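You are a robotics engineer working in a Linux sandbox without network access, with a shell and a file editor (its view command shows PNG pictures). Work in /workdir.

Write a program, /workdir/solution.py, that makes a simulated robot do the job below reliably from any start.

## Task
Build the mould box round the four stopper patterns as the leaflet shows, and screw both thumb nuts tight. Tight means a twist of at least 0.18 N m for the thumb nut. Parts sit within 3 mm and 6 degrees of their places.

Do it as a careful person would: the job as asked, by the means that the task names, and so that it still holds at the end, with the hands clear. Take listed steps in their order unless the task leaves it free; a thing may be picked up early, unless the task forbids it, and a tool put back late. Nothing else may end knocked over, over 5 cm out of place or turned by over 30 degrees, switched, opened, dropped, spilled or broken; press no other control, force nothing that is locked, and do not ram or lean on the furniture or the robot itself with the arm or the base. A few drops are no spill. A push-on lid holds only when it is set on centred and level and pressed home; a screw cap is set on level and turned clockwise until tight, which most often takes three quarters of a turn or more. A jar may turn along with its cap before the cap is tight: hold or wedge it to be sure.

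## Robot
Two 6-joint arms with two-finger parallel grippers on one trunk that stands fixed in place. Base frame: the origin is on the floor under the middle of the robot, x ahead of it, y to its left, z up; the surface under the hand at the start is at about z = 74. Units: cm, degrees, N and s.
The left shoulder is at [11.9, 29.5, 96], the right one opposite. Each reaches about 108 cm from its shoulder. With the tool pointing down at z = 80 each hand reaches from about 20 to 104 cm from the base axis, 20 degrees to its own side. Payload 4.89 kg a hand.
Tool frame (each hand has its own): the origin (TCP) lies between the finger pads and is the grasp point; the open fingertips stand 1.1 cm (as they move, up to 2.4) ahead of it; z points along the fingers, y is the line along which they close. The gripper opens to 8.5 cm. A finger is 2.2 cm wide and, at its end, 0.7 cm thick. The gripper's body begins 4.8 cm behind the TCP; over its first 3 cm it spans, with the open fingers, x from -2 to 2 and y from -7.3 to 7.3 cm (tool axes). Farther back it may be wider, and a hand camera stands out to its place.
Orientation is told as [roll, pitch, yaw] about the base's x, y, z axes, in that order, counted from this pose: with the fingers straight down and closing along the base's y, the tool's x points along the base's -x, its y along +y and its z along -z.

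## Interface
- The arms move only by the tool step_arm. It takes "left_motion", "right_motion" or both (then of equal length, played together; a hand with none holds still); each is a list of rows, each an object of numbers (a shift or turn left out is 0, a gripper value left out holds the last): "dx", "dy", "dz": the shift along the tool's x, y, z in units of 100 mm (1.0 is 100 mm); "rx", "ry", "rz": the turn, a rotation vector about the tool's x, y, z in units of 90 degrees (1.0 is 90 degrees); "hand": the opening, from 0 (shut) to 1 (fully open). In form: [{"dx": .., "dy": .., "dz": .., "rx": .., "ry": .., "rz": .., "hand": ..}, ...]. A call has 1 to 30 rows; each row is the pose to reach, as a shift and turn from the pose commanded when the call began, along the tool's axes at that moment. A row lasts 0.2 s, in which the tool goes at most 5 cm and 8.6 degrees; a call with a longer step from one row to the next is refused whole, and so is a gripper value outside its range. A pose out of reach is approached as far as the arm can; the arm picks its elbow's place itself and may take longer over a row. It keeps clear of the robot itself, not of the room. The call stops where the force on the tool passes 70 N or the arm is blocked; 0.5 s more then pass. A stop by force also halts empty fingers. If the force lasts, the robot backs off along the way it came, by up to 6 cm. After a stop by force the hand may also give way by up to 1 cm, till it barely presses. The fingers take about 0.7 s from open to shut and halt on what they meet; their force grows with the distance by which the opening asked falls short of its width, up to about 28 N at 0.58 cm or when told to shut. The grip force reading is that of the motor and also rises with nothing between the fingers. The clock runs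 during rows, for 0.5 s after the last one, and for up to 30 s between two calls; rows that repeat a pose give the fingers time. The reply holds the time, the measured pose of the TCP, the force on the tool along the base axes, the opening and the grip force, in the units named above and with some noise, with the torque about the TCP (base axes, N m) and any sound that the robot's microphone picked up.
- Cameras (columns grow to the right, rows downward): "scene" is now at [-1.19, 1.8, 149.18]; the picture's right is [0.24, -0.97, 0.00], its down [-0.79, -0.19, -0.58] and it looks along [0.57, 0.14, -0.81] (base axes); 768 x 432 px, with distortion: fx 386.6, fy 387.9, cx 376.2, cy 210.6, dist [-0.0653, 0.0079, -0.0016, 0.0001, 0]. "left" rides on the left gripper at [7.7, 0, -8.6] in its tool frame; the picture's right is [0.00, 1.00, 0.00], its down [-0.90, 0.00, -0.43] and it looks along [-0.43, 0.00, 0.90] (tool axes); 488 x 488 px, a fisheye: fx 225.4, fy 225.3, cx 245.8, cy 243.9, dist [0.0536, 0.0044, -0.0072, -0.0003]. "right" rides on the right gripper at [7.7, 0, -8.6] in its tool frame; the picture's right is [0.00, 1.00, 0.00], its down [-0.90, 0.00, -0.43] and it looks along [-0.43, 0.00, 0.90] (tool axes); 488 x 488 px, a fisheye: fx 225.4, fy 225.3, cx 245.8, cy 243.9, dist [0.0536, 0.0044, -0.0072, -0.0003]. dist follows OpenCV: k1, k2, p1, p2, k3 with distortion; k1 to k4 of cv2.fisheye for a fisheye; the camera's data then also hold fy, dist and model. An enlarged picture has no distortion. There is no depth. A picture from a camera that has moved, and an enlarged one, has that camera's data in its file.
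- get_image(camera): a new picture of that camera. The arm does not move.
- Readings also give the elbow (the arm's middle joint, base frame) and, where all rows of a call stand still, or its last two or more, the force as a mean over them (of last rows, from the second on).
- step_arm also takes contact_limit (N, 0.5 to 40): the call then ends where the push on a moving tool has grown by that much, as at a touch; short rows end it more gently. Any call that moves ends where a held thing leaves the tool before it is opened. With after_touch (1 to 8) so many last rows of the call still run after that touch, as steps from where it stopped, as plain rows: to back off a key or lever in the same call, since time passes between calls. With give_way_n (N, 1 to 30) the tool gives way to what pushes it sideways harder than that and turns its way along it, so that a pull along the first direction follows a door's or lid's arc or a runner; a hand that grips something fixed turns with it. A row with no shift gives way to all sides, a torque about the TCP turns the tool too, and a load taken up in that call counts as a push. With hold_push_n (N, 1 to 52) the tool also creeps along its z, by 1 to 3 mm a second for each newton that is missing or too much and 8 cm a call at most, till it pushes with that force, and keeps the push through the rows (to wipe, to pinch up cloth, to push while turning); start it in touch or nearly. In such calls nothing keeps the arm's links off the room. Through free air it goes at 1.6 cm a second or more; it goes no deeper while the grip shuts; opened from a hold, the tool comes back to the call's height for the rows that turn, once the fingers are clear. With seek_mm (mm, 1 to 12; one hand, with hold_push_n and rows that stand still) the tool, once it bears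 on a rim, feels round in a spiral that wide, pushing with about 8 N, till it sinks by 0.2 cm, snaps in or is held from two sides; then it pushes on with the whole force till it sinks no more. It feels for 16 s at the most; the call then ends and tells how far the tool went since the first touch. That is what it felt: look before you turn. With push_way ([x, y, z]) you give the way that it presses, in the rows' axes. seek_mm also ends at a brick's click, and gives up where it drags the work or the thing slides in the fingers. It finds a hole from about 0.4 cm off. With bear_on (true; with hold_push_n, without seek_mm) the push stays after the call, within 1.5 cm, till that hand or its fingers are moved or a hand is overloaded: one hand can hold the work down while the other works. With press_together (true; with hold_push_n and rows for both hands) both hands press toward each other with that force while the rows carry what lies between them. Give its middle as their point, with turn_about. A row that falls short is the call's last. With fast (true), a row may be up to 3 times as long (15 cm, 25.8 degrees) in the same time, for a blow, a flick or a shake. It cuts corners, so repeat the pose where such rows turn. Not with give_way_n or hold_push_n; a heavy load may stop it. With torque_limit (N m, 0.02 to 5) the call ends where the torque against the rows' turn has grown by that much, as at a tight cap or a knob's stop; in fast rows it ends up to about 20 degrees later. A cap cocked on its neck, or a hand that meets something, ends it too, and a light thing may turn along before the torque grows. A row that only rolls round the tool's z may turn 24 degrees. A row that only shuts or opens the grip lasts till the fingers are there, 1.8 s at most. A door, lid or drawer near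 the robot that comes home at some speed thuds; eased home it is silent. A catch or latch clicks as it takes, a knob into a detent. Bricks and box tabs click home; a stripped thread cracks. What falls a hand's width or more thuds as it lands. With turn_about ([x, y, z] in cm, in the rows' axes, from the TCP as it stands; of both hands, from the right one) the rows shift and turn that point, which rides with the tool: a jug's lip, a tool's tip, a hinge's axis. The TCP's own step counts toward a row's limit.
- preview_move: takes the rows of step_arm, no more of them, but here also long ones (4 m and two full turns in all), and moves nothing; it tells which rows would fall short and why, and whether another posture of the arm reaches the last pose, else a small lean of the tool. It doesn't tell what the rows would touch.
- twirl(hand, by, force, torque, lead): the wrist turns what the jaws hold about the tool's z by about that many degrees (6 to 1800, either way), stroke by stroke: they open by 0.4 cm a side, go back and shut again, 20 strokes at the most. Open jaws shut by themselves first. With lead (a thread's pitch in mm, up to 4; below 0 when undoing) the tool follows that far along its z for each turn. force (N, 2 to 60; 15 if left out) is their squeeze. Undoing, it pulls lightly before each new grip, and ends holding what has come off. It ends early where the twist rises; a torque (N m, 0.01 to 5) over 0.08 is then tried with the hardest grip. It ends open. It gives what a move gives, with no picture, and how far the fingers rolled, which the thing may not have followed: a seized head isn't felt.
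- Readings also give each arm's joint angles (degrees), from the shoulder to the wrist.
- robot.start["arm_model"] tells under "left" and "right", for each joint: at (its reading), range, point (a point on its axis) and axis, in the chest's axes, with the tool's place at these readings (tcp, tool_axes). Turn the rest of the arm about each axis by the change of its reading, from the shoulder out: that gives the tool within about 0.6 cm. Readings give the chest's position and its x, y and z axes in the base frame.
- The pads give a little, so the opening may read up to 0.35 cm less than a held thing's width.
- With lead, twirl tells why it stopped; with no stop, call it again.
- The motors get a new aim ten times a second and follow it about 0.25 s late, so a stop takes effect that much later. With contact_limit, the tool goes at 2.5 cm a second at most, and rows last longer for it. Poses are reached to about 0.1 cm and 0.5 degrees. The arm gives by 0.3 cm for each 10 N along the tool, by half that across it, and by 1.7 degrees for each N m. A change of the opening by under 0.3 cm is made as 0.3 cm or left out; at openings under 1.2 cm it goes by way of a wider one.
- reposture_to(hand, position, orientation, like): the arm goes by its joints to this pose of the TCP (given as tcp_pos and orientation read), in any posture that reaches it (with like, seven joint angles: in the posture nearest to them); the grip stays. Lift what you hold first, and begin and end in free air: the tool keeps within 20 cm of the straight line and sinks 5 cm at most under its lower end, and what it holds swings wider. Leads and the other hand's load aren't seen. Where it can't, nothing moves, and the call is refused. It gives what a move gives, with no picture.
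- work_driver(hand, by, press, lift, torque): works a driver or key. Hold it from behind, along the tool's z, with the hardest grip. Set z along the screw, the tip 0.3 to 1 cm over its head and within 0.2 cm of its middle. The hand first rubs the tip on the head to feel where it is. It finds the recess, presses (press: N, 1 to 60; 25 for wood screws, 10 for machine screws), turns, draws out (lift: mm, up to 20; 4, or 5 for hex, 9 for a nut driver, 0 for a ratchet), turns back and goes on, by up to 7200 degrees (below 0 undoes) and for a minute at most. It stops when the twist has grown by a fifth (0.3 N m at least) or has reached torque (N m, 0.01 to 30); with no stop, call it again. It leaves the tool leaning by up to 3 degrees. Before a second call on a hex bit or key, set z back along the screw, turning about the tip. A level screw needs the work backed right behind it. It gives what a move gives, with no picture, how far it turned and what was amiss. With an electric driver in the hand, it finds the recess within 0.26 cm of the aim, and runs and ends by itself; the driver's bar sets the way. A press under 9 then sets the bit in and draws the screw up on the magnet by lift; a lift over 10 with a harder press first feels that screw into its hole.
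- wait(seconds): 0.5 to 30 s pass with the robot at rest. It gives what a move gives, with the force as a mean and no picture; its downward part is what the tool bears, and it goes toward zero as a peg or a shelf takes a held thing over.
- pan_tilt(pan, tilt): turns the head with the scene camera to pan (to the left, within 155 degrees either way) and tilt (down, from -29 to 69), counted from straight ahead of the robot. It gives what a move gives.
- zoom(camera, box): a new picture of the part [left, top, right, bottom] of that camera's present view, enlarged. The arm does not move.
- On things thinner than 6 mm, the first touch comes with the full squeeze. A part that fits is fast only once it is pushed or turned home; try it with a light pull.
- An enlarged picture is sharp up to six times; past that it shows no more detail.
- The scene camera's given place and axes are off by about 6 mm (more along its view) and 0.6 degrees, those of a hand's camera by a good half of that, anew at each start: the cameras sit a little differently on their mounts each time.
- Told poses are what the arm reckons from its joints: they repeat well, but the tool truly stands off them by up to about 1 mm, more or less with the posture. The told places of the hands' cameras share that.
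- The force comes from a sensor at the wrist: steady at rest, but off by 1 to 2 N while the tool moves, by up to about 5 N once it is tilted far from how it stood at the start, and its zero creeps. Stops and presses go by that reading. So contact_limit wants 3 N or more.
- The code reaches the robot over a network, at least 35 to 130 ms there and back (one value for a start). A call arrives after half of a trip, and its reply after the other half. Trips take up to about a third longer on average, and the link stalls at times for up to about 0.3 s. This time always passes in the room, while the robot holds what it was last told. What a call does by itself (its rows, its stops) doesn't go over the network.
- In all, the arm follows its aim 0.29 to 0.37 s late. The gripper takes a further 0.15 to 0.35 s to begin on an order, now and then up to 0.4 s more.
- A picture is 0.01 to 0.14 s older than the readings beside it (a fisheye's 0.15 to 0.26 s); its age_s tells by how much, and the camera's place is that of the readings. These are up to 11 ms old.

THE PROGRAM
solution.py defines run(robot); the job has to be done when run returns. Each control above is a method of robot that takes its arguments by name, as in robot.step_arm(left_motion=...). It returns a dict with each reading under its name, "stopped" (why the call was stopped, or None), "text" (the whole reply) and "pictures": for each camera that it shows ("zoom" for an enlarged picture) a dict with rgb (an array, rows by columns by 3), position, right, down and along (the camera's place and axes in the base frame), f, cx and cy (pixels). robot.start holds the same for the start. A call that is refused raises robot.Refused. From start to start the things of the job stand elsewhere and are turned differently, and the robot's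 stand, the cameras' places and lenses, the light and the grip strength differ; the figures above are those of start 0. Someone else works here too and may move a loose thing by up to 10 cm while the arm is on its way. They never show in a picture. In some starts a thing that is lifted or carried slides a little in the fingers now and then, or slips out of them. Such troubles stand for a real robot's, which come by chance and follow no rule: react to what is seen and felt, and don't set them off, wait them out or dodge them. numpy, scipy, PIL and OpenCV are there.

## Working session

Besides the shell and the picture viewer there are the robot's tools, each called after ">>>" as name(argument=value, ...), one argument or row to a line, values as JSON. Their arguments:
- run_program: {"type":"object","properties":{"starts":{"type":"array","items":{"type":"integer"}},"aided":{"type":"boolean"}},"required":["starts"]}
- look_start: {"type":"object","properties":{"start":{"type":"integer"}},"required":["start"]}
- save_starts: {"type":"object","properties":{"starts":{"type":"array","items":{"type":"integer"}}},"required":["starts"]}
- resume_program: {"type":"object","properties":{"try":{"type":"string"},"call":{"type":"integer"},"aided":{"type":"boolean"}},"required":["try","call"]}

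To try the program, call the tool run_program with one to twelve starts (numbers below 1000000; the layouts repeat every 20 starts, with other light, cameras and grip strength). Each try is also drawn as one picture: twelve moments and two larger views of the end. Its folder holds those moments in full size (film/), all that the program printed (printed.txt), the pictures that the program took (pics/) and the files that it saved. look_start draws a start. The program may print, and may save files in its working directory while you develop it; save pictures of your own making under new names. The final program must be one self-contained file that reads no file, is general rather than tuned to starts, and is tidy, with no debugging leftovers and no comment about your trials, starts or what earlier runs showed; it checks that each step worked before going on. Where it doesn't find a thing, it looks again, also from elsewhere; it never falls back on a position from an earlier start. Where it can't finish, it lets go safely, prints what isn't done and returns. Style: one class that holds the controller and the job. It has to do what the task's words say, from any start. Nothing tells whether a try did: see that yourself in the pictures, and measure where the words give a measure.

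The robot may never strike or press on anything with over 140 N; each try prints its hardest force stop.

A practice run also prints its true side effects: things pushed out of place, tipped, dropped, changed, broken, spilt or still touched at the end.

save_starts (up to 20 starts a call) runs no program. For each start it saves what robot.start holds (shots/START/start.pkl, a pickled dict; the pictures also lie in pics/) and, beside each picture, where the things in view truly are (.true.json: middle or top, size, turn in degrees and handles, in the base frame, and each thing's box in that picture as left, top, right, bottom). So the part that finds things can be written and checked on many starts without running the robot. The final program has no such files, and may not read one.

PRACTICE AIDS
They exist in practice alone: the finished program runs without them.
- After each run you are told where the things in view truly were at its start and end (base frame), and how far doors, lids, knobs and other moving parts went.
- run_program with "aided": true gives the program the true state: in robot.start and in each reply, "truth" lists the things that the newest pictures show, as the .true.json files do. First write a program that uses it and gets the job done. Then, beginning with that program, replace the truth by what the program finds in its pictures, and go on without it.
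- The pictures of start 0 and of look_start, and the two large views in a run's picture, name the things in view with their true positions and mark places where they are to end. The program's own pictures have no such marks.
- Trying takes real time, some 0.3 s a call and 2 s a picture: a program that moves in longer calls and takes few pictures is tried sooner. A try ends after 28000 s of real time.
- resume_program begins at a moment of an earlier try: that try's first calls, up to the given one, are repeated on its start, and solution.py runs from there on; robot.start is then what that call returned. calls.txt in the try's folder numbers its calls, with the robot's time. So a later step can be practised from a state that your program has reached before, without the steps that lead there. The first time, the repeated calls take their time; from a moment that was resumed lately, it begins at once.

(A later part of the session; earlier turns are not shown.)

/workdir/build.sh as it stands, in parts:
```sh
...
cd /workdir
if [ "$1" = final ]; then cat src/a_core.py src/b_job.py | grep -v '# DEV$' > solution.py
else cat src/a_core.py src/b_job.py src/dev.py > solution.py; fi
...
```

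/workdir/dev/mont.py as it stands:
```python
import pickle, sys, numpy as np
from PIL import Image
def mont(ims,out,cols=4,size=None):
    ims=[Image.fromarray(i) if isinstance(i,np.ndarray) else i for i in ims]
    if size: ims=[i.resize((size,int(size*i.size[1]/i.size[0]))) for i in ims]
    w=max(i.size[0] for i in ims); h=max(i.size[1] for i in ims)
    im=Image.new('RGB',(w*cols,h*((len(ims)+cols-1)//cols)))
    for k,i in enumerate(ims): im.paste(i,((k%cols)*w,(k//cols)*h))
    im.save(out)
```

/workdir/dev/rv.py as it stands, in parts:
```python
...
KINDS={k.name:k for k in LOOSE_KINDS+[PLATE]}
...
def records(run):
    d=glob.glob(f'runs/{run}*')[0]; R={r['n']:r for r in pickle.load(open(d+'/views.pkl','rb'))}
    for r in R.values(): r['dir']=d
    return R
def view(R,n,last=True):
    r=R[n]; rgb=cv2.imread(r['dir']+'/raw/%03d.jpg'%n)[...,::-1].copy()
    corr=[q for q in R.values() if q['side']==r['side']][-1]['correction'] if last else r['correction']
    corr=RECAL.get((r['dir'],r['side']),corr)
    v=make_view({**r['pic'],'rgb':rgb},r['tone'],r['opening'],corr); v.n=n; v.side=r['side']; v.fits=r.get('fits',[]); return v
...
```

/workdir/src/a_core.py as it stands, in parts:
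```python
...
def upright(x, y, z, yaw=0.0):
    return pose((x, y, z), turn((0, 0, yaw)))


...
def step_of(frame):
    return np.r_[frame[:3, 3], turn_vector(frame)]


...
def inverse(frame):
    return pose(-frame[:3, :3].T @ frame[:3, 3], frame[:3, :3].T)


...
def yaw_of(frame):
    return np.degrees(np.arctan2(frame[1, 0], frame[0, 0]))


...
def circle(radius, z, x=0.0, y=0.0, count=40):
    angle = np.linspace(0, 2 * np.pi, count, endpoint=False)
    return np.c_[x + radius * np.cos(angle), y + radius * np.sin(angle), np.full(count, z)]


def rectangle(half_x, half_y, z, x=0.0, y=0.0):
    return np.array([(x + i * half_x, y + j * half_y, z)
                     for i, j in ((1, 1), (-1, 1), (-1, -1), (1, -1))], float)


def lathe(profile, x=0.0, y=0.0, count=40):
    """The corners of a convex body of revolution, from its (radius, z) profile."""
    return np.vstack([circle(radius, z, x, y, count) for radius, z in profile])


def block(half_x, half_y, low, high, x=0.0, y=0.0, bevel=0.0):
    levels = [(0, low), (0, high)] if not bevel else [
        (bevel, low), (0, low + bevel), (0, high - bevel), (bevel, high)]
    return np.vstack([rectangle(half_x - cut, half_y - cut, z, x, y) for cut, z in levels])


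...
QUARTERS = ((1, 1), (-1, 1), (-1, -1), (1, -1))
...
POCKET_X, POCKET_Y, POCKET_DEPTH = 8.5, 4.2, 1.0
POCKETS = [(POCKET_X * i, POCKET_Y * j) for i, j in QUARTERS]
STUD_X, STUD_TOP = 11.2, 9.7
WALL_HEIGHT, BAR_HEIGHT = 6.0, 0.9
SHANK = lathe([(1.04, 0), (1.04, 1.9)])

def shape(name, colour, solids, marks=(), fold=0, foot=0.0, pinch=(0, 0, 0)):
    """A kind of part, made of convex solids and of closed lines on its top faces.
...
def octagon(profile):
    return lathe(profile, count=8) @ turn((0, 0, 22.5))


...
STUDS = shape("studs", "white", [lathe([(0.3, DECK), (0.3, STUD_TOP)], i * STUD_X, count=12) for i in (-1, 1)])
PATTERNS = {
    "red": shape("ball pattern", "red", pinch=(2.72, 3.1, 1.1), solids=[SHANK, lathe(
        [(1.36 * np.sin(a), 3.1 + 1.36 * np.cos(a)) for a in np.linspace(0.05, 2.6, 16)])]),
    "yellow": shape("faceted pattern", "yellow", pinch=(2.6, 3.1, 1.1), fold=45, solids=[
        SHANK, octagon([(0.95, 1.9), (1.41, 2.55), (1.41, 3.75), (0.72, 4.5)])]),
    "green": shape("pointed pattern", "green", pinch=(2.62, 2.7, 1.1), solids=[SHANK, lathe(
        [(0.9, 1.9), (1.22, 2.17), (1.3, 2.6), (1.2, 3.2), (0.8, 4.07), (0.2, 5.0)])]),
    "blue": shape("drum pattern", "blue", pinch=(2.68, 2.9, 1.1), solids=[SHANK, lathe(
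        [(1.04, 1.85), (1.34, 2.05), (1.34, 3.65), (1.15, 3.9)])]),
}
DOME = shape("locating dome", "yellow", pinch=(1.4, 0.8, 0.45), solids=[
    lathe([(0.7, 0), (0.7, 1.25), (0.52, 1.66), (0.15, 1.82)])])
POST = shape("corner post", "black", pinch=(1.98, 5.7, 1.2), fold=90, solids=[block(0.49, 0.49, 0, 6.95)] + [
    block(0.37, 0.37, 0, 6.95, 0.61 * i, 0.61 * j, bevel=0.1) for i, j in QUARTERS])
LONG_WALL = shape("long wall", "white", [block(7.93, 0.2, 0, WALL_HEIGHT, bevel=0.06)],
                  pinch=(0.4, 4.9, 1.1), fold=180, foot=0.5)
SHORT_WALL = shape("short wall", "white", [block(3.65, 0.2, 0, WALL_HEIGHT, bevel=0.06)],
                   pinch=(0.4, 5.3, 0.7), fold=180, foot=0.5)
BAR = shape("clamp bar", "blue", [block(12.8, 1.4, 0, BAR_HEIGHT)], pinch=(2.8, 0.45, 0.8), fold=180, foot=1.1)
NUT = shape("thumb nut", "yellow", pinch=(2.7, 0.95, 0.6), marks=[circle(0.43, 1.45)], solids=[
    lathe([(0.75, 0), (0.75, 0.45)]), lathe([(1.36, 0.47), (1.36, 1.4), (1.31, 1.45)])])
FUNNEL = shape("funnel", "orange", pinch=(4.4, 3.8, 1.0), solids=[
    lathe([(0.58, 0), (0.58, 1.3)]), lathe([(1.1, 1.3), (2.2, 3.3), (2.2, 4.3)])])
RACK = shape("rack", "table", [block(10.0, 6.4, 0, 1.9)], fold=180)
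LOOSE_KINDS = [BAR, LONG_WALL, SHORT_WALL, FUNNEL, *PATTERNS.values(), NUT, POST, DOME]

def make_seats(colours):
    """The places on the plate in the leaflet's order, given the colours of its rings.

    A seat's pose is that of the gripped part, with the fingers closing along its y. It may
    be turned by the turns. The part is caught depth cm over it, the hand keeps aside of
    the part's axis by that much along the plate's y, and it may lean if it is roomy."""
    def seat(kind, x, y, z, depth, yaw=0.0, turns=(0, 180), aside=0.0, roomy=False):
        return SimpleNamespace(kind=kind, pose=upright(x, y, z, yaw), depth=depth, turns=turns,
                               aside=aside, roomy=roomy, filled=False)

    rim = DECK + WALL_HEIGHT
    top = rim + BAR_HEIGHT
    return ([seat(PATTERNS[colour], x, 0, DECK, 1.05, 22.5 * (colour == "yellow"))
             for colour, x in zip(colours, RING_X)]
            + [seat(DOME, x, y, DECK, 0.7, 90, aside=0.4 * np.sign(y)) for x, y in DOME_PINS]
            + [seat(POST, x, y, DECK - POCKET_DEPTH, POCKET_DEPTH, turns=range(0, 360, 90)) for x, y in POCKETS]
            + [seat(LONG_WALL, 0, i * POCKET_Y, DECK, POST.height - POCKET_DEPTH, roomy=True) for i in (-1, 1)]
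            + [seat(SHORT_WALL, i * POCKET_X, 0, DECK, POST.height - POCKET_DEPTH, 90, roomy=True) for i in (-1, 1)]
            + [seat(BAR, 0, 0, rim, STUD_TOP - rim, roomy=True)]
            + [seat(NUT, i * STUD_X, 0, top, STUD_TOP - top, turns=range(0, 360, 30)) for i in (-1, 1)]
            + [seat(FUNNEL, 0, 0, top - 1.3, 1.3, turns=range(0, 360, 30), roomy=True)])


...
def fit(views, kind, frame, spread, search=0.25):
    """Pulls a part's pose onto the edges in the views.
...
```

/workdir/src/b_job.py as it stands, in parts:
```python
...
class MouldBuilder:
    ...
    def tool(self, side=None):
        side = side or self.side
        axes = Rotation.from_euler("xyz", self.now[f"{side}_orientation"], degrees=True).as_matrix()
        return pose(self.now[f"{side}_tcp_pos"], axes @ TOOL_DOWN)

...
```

```bash
cd /workdir && python - <<'EOF'
s=open('src/a_core.py').read()
s=s.replace('''STUD_X, STUD_TOP = 11.2, 9.7
WALL_HEIGHT, BAR_HEIGHT = 6.0, 0.9
SHANK = lathe([(1.04, 0), (1.04, 1.9)])''','''STUD_X, STUD_TOP = 11.2, 9.7
WALL_HEIGHT, BAR_HEIGHT = 6.0, 1.0
SHANK = lathe([(1.06, 0), (1.06, 1.9)])''')
a=s.index('PATTERNS = {'); b=s.index('RACK = shape')
s=s[:a]+'''PATTERNS = {
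    "red": shape("ball pattern", "red", pinch=(2.72, 3.05, 1.1), solids=[SHANK, lathe(
        [(1.38 * np.sin(a), 3.05 + 1.38 * np.cos(a)) for a in np.linspace(0.05, 2.6, 16)])]),
    "yellow": shape("faceted pattern", "yellow", pinch=(2.6, 3.05, 1.1), fold=45, marks=[octagon([(0.71, 4.45)])],
                    solids=[SHANK, octagon([(1.0, 1.9), (1.43, 2.53), (1.43, 3.59), (0.71, 4.45)])]),
    "green": shape("pointed pattern", "green", pinch=(2.62, 2.7, 1.1), solids=[SHANK, lathe(
        [(1.0, 1.9), (1.23, 2.15), (1.32, 2.6), (1.2, 3.2), (0.95, 3.8), (0.18, 5.03)])]),
    "blue": shape("drum pattern", "blue", pinch=(2.68, 2.8, 1.1), solids=[SHANK, lathe(
        [(1.06, 1.85), (1.35, 2.0), (1.35, 3.52), (1.16, 3.91)])]),
}
DOME = shape("locating dome", "yellow", pinch=(1.38, 0.75, 0.45), solids=[lathe(
    [(0.68, 0)] + [(0.68 * np.cos(a), 1.19 + 0.58 * np.sin(a)) for a in np.linspace(0, 1.5, 7)])])
POST = shape("corner post", "black", pinch=(2.0, 5.7, 1.2), fold=90, solids=[block(0.53, 0.53, 0, 6.8)] + [
    block(0.375, 0.375, 0, 6.75, 0.625 * i, 0.625 * j) for i, j in QUARTERS])
LONG_WALL = shape("long wall", "white", [block(7.91, 0.205, 0, WALL_HEIGHT)], pinch=(0.4, 4.9, 1.1),
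                  marks=[rectangle(7.91, 0.205, WALL_HEIGHT)], fold=180, foot=0.5)
SHORT_WALL = shape("short wall", "white", [block(3.61, 0.205, 0, WALL_HEIGHT)], pinch=(0.4, 5.3, 0.7),
                   marks=[rectangle(3.61, 0.205, WALL_HEIGHT)], fold=180, foot=0.5)
BAR = shape("clamp bar", "blue", [block(12.79, 1.405, 0, BAR_HEIGHT)], pinch=(2.8, 0.5, 0.8), fold=180, foot=1.2,
            marks=[circle(0.7, BAR_HEIGHT)] + [circle(0.48, BAR_HEIGHT, i * STUD_X) for i in (-1, 1)])
NUT = shape("thumb nut", "yellow", pinch=(2.72, 0.9, 0.55), marks=[circle(0.44, 1.39)], solids=[
    lathe([(0.75, 0), (0.75, 0.39)]), lathe([(1.41, 0.39), (1.41, 1.32), (1.34, 1.39)])])
FUNNEL = shape("funnel", "orange", pinch=(4.38, 3.75, 1.0), marks=[circle(2.07, 4.24)], solids=[
    lathe([(0.51, 0), (0.51, 1.3)]), lathe([(0.7, 1.3), (2.2, 3.23), (2.2, 4.24)])])
'''+s[b:]
s=s.replace("DECK, POST.height - POCKET_DEPTH, roomy","DECK, WALL_HEIGHT, roomy").replace("DECK, POST.height - POCKET_DEPTH, 90, roomy","DECK, WALL_HEIGHT, 90, roomy")
open('src/a_core.py','w').write(s)
EOF
cat > dev/t14.py <<'EOF'
from rv import *
from PIL import Image
IN=(0.3,0.2,0.3,5,5,0.5); ims=[]
for run in sys.argv[1:]:
    R=records(run); print('==',run); line=''
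    for r in R.values():
        f=r.get('fits',[])
        if not f or f[0]['tag']!='held': continue
        k=KINDS[f[0]['kind']]; v=view(R,r['n'])
        first=R[r['n']-1].get('fits',[{}])[0].get('tag')=='part'
        if first:
            T=f[0]['after']; T=upright(*T[:2,3],74+k.foot,yaw_of(T))
            T,s=fit([v],k,T,(.2,.2,.003,.5,.1,.5),search=.3); G0=inverse(v.tool)@T
            if line: print(line)
            line='%-9s #%d y%.2f s%.2f'%(k.name[:9],r['n'],G0[1,3],s)
        T,s=fit([v],k,v.tool@G0,IN,search=.3); G=inverse(v.tool)@T; d=step_of(inverse(G0)@G)
        line+=' |%5.2f%6.2f%6.2f%5.1f%5.1f s%.2f'%(*d[:5],s)
    print(line)
EOF
python dev/t14.py 011_start3 011_start7 011_start11 009
```

```text
== 011_start3
drum patt #67 y-0.03 s0.97 |-0.02  0.00  0.05  0.1 -0.6 s0.99 | 0.01 -0.00 -0.00 -0.0 -0.2 s0.95 | 0.00 -0.00 -0.00  0.0 -0.0 s0.95
pointed p #74 y-0.03 s0.84 | 0.02 -0.00  0.00 -0.1 -0.5 s0.89 | 0.04  0.00 -0.03 -0.1 -0.1 s0.97 | 0.06  0.00 -0.09  0.0  0.4 s0.93
faceted p #81 y0.01 s0.83 |-0.03  0.01 -0.00  0.1  0.5 s0.83 |-0.03 -0.03 -0.16 -0.5  0.5 s0.86 |-0.01 -0.02 -0.18 -0.4  0.5 s0.86
ball patt #88 y-0.04 s0.96 |-0.01 -0.00  0.02  0.0 -0.3 s0.96 | 0.04  0.03 -0.04  0.7 -0.0 s0.99 | 0.01  0.03  0.01  0.6  0.3 s0.98
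locating  #95 y-0.03 s0.95 | 0.00 -0.01 -0.01 -1.1  0.5 s0.95 | 0.11  0.03 -0.22 -0.3 -4.3 s0.90 |-0.01  0.02 -0.06  7.4 -1.5 s0.77
locating  #102 y-0.03 s0.95 | 0.01  0.00 -0.02  0.3  0.3 s0.90 | 0.16  0.00 -0.19  0.6 -4.7 s0.87 | 0.07 -0.02 -0.08 -1.7 -1.8 s0.82
locating  #109 y-0.03 s0.90 |-0.01 -0.02  0.00 -1.1  0.2 s0.85 | 0.01 -0.01 -0.03 -0.9 -0.6 s0.72 | 0.01 -0.00 -0.03 -0.4 -0.2 s0.97
locating  #116 y-0.03 s0.91 | 0.01  0.00 -0.02  0.1 -0.1 s0.91 | 0.13 -0.04 -0.21 -5.5 -3.9 s0.76 | 0.02  0.00 -0.04 -0.1 -0.7 s0.93
corner po #123 y0.02 s0.80 |-0.09  0.00  0.11  0.1  0.0 s0.98 |-0.07 -0.01  0.08  0.0  0.0 s1.00 |-0.08 -0.01  0.10 -0.0 -0.0 s0.98
corner po #130 y0.03 s0.84 |-0.09  0.00  0.11  0.1 -0.0 s0.97 |-0.07 -0.00  0.08  0.0  0.0 s1.00 |-0.08 -0.01  0.09 -0.1  0.0 s0.98
corner po #137 y0.03 s0.82 |-0.10 -0.00  0.11  0.1  0.1 s0.98 |-0.09 -0.01  0.08  0.0  0.2 s0.98 |-0.09 -0.01  0.10 -0.1  0.0 s0.99
corner po #144 y0.01 s0.89 |-0.09  0.00  0.13  0.1 -0.2 s0.99 |-0.09 -0.00  0.12  0.0 -0.1 s0.98 |-0.09 -0.01  0.12 -0.0 -0.2 s0.98
long wall #151 y-0.04 s0.94 |-0.20 -0.02  0.18 -0.2  1.9 s0.91 | 0.07  0.00 -0.16 -0.0 -0.7 s0.93 | 0.03  0.01 -0.13 -0.1 -0.3 s0.99 | 0.52  0.01 -0.22 -0.1 -7.0 s1.00
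long wall #159 y-0.05 s1.00 | 0.13  0.00 -0.09 -0.0 -1.3 s1.00 | 0.19  0.02 -0.24  0.1 -2.0 s0.98 | 0.21  0.02 -0.23  0.1 -2.2 s0.88
short wal #166 y-0.12 s0.87 | 0.17 -0.00  0.03 -0.0 -1.4 s0.90 | 0.05  0.07 -0.03  0.4 -0.4 s0.95 | 0.06  0.08 -0.03  0.5 -0.4 s0.98
short wal #173 y-0.17 s0.92 | 0.14 -0.00 -0.01 -0.1 -1.1 s0.94 | 0.05  0.09 -0.01  1.0 -0.4 s0.99 | 0.06  0.10 -0.06  1.2 -0.3 s0.96
clamp bar #180 y-0.02 s0.83 |-0.01  0.03  0.01  2.1 -0.0 s0.82 |-0.04 -0.02 -0.22 -0.9  0.7 s0.81 |-0.05 -0.01 -0.16  0.1  0.4 s0.79
thumb nut #187 y-0.04 s0.94 | 0.03  0.02 -0.03  0.7 -0.2 s0.95 | 0.02  0.02 -0.02  0.6  0.2 s0.95 | 0.00  0.01  0.01  0.6 -0.3 s0.85
thumb nut #194 y-0.04 s0.95 |-0.02  0.03  0.02  1.4  0.1 s0.94
funnel    #199 y-0.05 s1.00 |-0.01 -0.00  0.01 -0.1  0.1 s1.00 |-0.01 -0.01  0.00 -0.1  0.1 s1.00 |-0.01 -0.00 -0.01  0.0  0.3 s0.99
== 011_start7
ball patt #42 y-0.01 s0.99 |-0.04 -0.00  0.06 -0.1 -0.1 s0.97 |-0.02 -0.01  0.03 -0.1  0.0 s1.00 |-0.02 -0.01  0.03 -0.0  0.0 s0.98
faceted p #49 y-0.00 s0.94 |-0.03 -0.00  0.00  0.0  0.4 s0.95 |-0.02 -0.00  0.00 -0.0  0.3 s0.96 |-0.03 -0.01  0.00 -0.0  0.3 s0.90
pointed p #56 y0.01 s0.96 | 0.01  0.00  0.00  0.0 -0.3 s0.95 | 0.02 -0.01 -0.01 -0.2 -0.0 s0.96 | 0.03 -0.00 -0.03 -0.1  0.2 s0.85
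drum patt #63 y0.01 s0.96 |-0.02 -0.00  0.03 -0.0 -0.2 s0.99 | 0.00 -0.00  0.01 -0.1 -0.2 s0.98 |-0.00 -0.00  0.01 -0.1 -0.1 s0.98
locating  #70 y-0.05 s0.84 |-0.00  0.00  0.01  0.1 -0.7 s0.86 | 0.18 -0.01 -0.18 -1.9 -3.4 s0.91 | 0.14 -0.04 -0.14 -3.3 -2.4 s0.78
locating  #77 y0.02 s0.79 | 0.08  0.01 -0.09 -0.3 -2.0 s0.84 | 0.14 -0.03 -0.17 -2.8 -2.6 s0.86 |-0.03 -0.05  0.06 -6.2 -0.4 s0.77
locating  #84 y0.00 s0.95 | 0.03  0.02 -0.04  1.0 -0.3 s0.98 | 0.10  0.01 -0.15  2.9 -2.6 s0.85 | 0.10 -0.01 -0.14 -2.9 -3.3 s0.84
locating  #91 y0.00 s0.91 |-0.00 -0.00 -0.00 -0.1  0.1 s0.88 | 0.03  0.04 -0.03  2.0 -0.7 s0.91 | 0.08 -0.01 -0.11 -2.6 -3.1 s0.89
corner po #98 y-0.01 s0.85 |-0.08  0.00  0.09  0.1 -0.1 s0.99 |-0.05  0.00  0.06  0.0  0.0 s0.99 |-0.07 -0.00  0.08 -0.0 -0.1 s0.99
corner po #105 y-0.04 s0.80 |-0.09  0.00  0.10  0.1 -0.1 s1.00 |-0.07  0.00  0.06  0.0  0.0 s1.00 |-0.08  0.01  0.09  0.1 -0.1 s0.98
corner po #112 y-0.02 s0.73 |-0.12  0.02  0.10  0.2  0.1 s0.99 |-0.10  0.01  0.12  0.1 -0.2 s1.00 |-0.09  0.01  0.10  0.0 -0.1 s0.99
corner po #119 y-0.01 s0.84 |-0.09  0.01  0.11  0.1 -0.0 s0.99 |-0.08 -0.00  0.09 -0.1 -0.1 s1.00 |-0.07 -0.01  0.08 -0.1 -0.1 s0.99
long wall #126 y-0.06 s1.00 |-0.03 -0.00  0.07 -0.0  0.3 s1.00 | 0.02  0.00 -0.15  0.1 -0.4 s0.96 |-0.00  0.01 -0.12  0.1 -0.2 s0.95
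long wall #133 y-0.05 s1.00 |-0.05 -0.00  0.08 -0.0  0.5 s1.00 | 0.07  0.00 -0.20 -0.0 -0.9 s1.00 | 0.02  0.01 -0.19  0.0 -0.4 s0.92
short wal #140 y-0.06 s0.93 | 0.04 -0.01  0.19 -0.1 -0.9 s0.98 | 0.04  0.02  0.14  0.3 -0.7 s0.99 | 0.05  0.03  0.08  0.3 -0.6 s1.00
short wal #147 y0.07 s0.83 | 0.10  0.01  0.37 -0.1 -2.0 s0.87 |-0.09 -0.07  0.13 -0.7 -0.6 s1.00 |-0.09 -0.08  0.12 -0.8 -0.6 s0.97 | 0.28 -0.07 -0.39 -0.6 -5.4 s0.78
clamp bar #155 y-0.04 s0.84 |-0.03 -0.01  0.05 -0.7 -0.4 s0.86 |-0.04 -0.01 -0.22  0.2  0.9 s0.84 |-0.04 -0.00 -0.15  0.2  0.5 s0.81
thumb nut #162 y0.00 s0.94 |-0.01  0.00  0.01  0.1  0.2 s0.96 | 0.00  0.00 -0.01  0.2  0.1 s0.95 |-0.01 -0.03  0.00 -1.3  0.2 s0.95
thumb nut #169 y0.00 s0.94 |-0.06  0.01  0.07  0.3  0.3 s0.97 |-0.07  0.01  0.28  0.3 -1.5 s0.90 |-0.06  0.02  0.27  0.9 -1.4 s0.92
funnel    #175 y0.05 s1.00 |-0.02  0.01  0.02  0.1  0.1 s1.00 |-0.02  0.00  0.01  0.1  0.1 s1.00 |-0.05 -0.00  0.00  0.0  0.7 s1.00
== 011_start11
drum patt #42 y-0.01 s0.94 |-0.05  0.00  0.06 -0.1 -0.0 s0.94 |-0.03  0.00  0.04  0.0 -0.3 s0.97 |-0.03  0.00  0.04  0.0 -0.3 s0.98
pointed p #49 y-0.00 s0.90 | 0.04  0.01 -0.05  0.1  0.0 s0.90 | 0.02 -0.01 -0.00 -0.1 -0.4 s0.96 | 0.02 -0.01 -0.00 -0.1 -0.2 s0.96
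faceted p #56 y0.00 s0.93 |-0.04  0.01  0.03  0.1  0.2 s0.91 |-0.03 -0.01  0.01 -0.1  0.3 s0.89 |-0.02 -0.00 -0.01 -0.0  0.3 s0.89
ball patt #63 y0.00 s0.91 |-0.05 -0.00  0.10 -0.0 -0.3 s0.88 | 0.03 -0.03  0.04 -0.5 -0.2 s1.00 | 0.02 -0.03  0.05 -0.6 -0.1 s0.96
locating  #70 y-0.00 s0.86 |-0.01 -0.00 -0.00 -0.2  1.3 s0.95 | 0.13 -0.01 -0.16  0.3 -2.9 s0.81 | 0.01 -0.01 -0.01 -0.3 -0.3 s0.84
locating  #77 y0.00 s0.95 | 0.00  0.00 -0.01  0.4  0.6 s0.95 | 0.13 -0.01 -0.18 -2.1 -2.4 s0.93 | 0.07 -0.02 -0.10 -2.5 -2.2 s0.82
locating  #84 y-0.01 s0.91 |-0.00 -0.02 -0.00 -1.0  0.2 s0.84 | 0.07 -0.00 -0.13 -2.4 -2.2 s0.80 | 0.09 -0.01 -0.14 -2.4 -2.8 s0.82
locating  #91 y-0.01 s0.89 | 0.04 -0.03 -0.04 -1.5 -0.3 s0.89 |-0.01 -0.01  0.01 -0.7  0.4 s0.70 | 0.00 -0.00 -0.09 -0.2 -0.3 s0.89
corner po #98 y0.00 s0.85 |-0.09  0.00  0.10  0.0 -0.1 s1.00 |-0.07 -0.00  0.09 -0.1 -0.1 s1.00 |-0.08 -0.01  0.10 -0.1 -0.2 s0.99
corner po #105 y0.00 s0.87 |-0.09  0.00  0.11  0.1 -0.2 s0.99 |-0.06 -0.01  0.08 -0.0 -0.2 s1.00 |-0.07 -0.01  0.09 -0.1 -0.2 s0.98
corner po #112 y-0.05 s0.99 |-0.06  0.00  0.08  0.0 -0.2 s0.99 |-0.06  0.00  0.09  0.0 -0.2 s1.00 |-0.06  0.00  0.08  0.0 -0.2 s0.99
corner po #119 y-0.03 s0.81 |-0.10  0.01  0.11  0.1 -0.1 s0.99 |-0.09  0.01  0.12  0.1 -0.2 s1.00 |-0.09  0.01  0.12  0.1 -0.2 s0.99
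long wall #126 y-0.05 s1.00 |-0.00  0.00  0.17  0.0  0.0 s1.00 | 0.09 -0.00 -0.16 -0.1 -0.9 s0.95 | 0.04 -0.00 -0.16 -0.1 -0.5 s0.97 | 0.87  0.00 -0.36 -0.0-10.0 s1.00
long wall #137 y0.00 s0.64 | 0.15  0.00 -0.09 -0.0 -2.8 s0.59 | 0.46  0.01 -0.35  0.1 -4.6 s0.62 | 0.45  0.01 -0.38 -0.1 -4.2 s0.67 | 0.63  0.01 -0.49  0.2 -7.8 s0.67
short wal #145 y-0.02 s0.95 | 0.08  0.00  0.11  0.0 -1.0 s0.98 | 0.06 -0.07  0.05 -0.3 -0.6 s0.88 | 0.07 -0.07  0.01 -0.4 -0.5 s0.91 | 0.08 -0.15 -0.35 -1.2 -0.9 s0.78
short wal #178 y-0.03 s0.93 | 0.14  0.00  0.17  0.0 -1.6 s0.98 |-0.06 -0.01  0.09 -0.0 -0.7 s0.99 |-0.18 -0.02 -0.03 -0.1  0.6 s0.99 |-1.57  0.01  0.78  0.2  8.1 s0.79
clamp bar #186 y-0.03 s0.97 |-0.02  0.00  0.05  0.3 -0.4 s0.99 |-0.04 -0.01 -0.09 -0.0  0.1 s0.96 |-0.03 -0.01 -0.08  0.0  0.1 s0.95
thumb nut #193 y-0.01 s0.96 | 0.02  0.00 -0.03  0.1 -0.0 s0.96 | 0.02  0.01 -0.04  0.3  0.0 s0.94 | 0.01 -0.01 -0.01 -0.2 -0.3 s0.91
thumb nut #200 y-0.06 s0.94 | 0.02  0.01 -0.02  0.5 -0.3 s0.94 | 0.03  0.03 -0.04  1.5 -0.1 s0.94 | 0.01  0.02 -0.03  1.0  0.1 s0.96
funnel    #207 y-0.04 s0.99 |-0.01  0.00  0.01  0.0  0.0 s0.99 | 0.01  0.00  0.00 -0.0 -0.1 s0.99 |-0.01  0.00  0.01 -0.0 -0.0 s1.00
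== 009
drum patt #38 y0.06 s0.97 | 0.03 -0.00 -0.04 -0.1  0.1 s0.95 | 0.03 -0.00 -0.03 -0.1 -0.2 s0.96 | 0.03 -0.00 -0.03 -0.1 -0.0 s0.99
pointed p #45 y0.07 s0.81 | 0.09 -0.01 -0.08 -0.1 -0.2 s0.93 | 0.10 -0.24  0.03 -5.5 -0.9 s0.88 | 0.18 -0.25 -0.17 -5.9 -0.1 s0.71
faceted p #52 y0.07 s0.86 | 0.06  0.00 -0.12  0.1  0.8 s0.86
```

```bash
cd /workdir; ls; ls src dev runs | head -100; wc -l src/*; cat build.sh
```

```text
build.sh
dev
pics
runs
shots
solution.py
src
start0
view
dev:
cal.pkl
cal0.npy
cal0.py
dims.py
dims2.py
e1.py
e2.py
e3.py
e4.py
e5.py
lib0.py
mont.py
off.py
ov.py
recal.pkl
recal.py
rect.py
rv.py
t.py
t1.py
t10.py
t11.py
t12.py
t13.py
t14.py
t2.py
t3.py
t4.py
t5.py
t6.py
t7.py
t8.py
t9.py

runs:
002_start0
003_start0
004_start0
005_start0
006_start0
007_start20
007_start21
007_start25
007_start29
007_start30
007_start32
007_start35
007_start36
009_start0
010_start2
010_start3
010_start4
010_start6
011_start11
011_start3
011_start7
011_start8

src:
a_core.py
b_job.py
dev.py
  747 src/a_core.py
  483 src/b_job.py
   44 src/dev.py
 1274 total
#!/bin/bash
# build.sh [final]
cd /workdir
if [ "$1" = final ]; then cat src/a_core.py src/b_job.py | grep -v '# DEV$' > solution.py
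else cat src/a_core.py src/b_job.py src/dev.py > solution.py; fi
python -c "import ast;ast.parse(open('solution.py').read())" && python -m pyflakes solution.py 2>/dev/null | head
```

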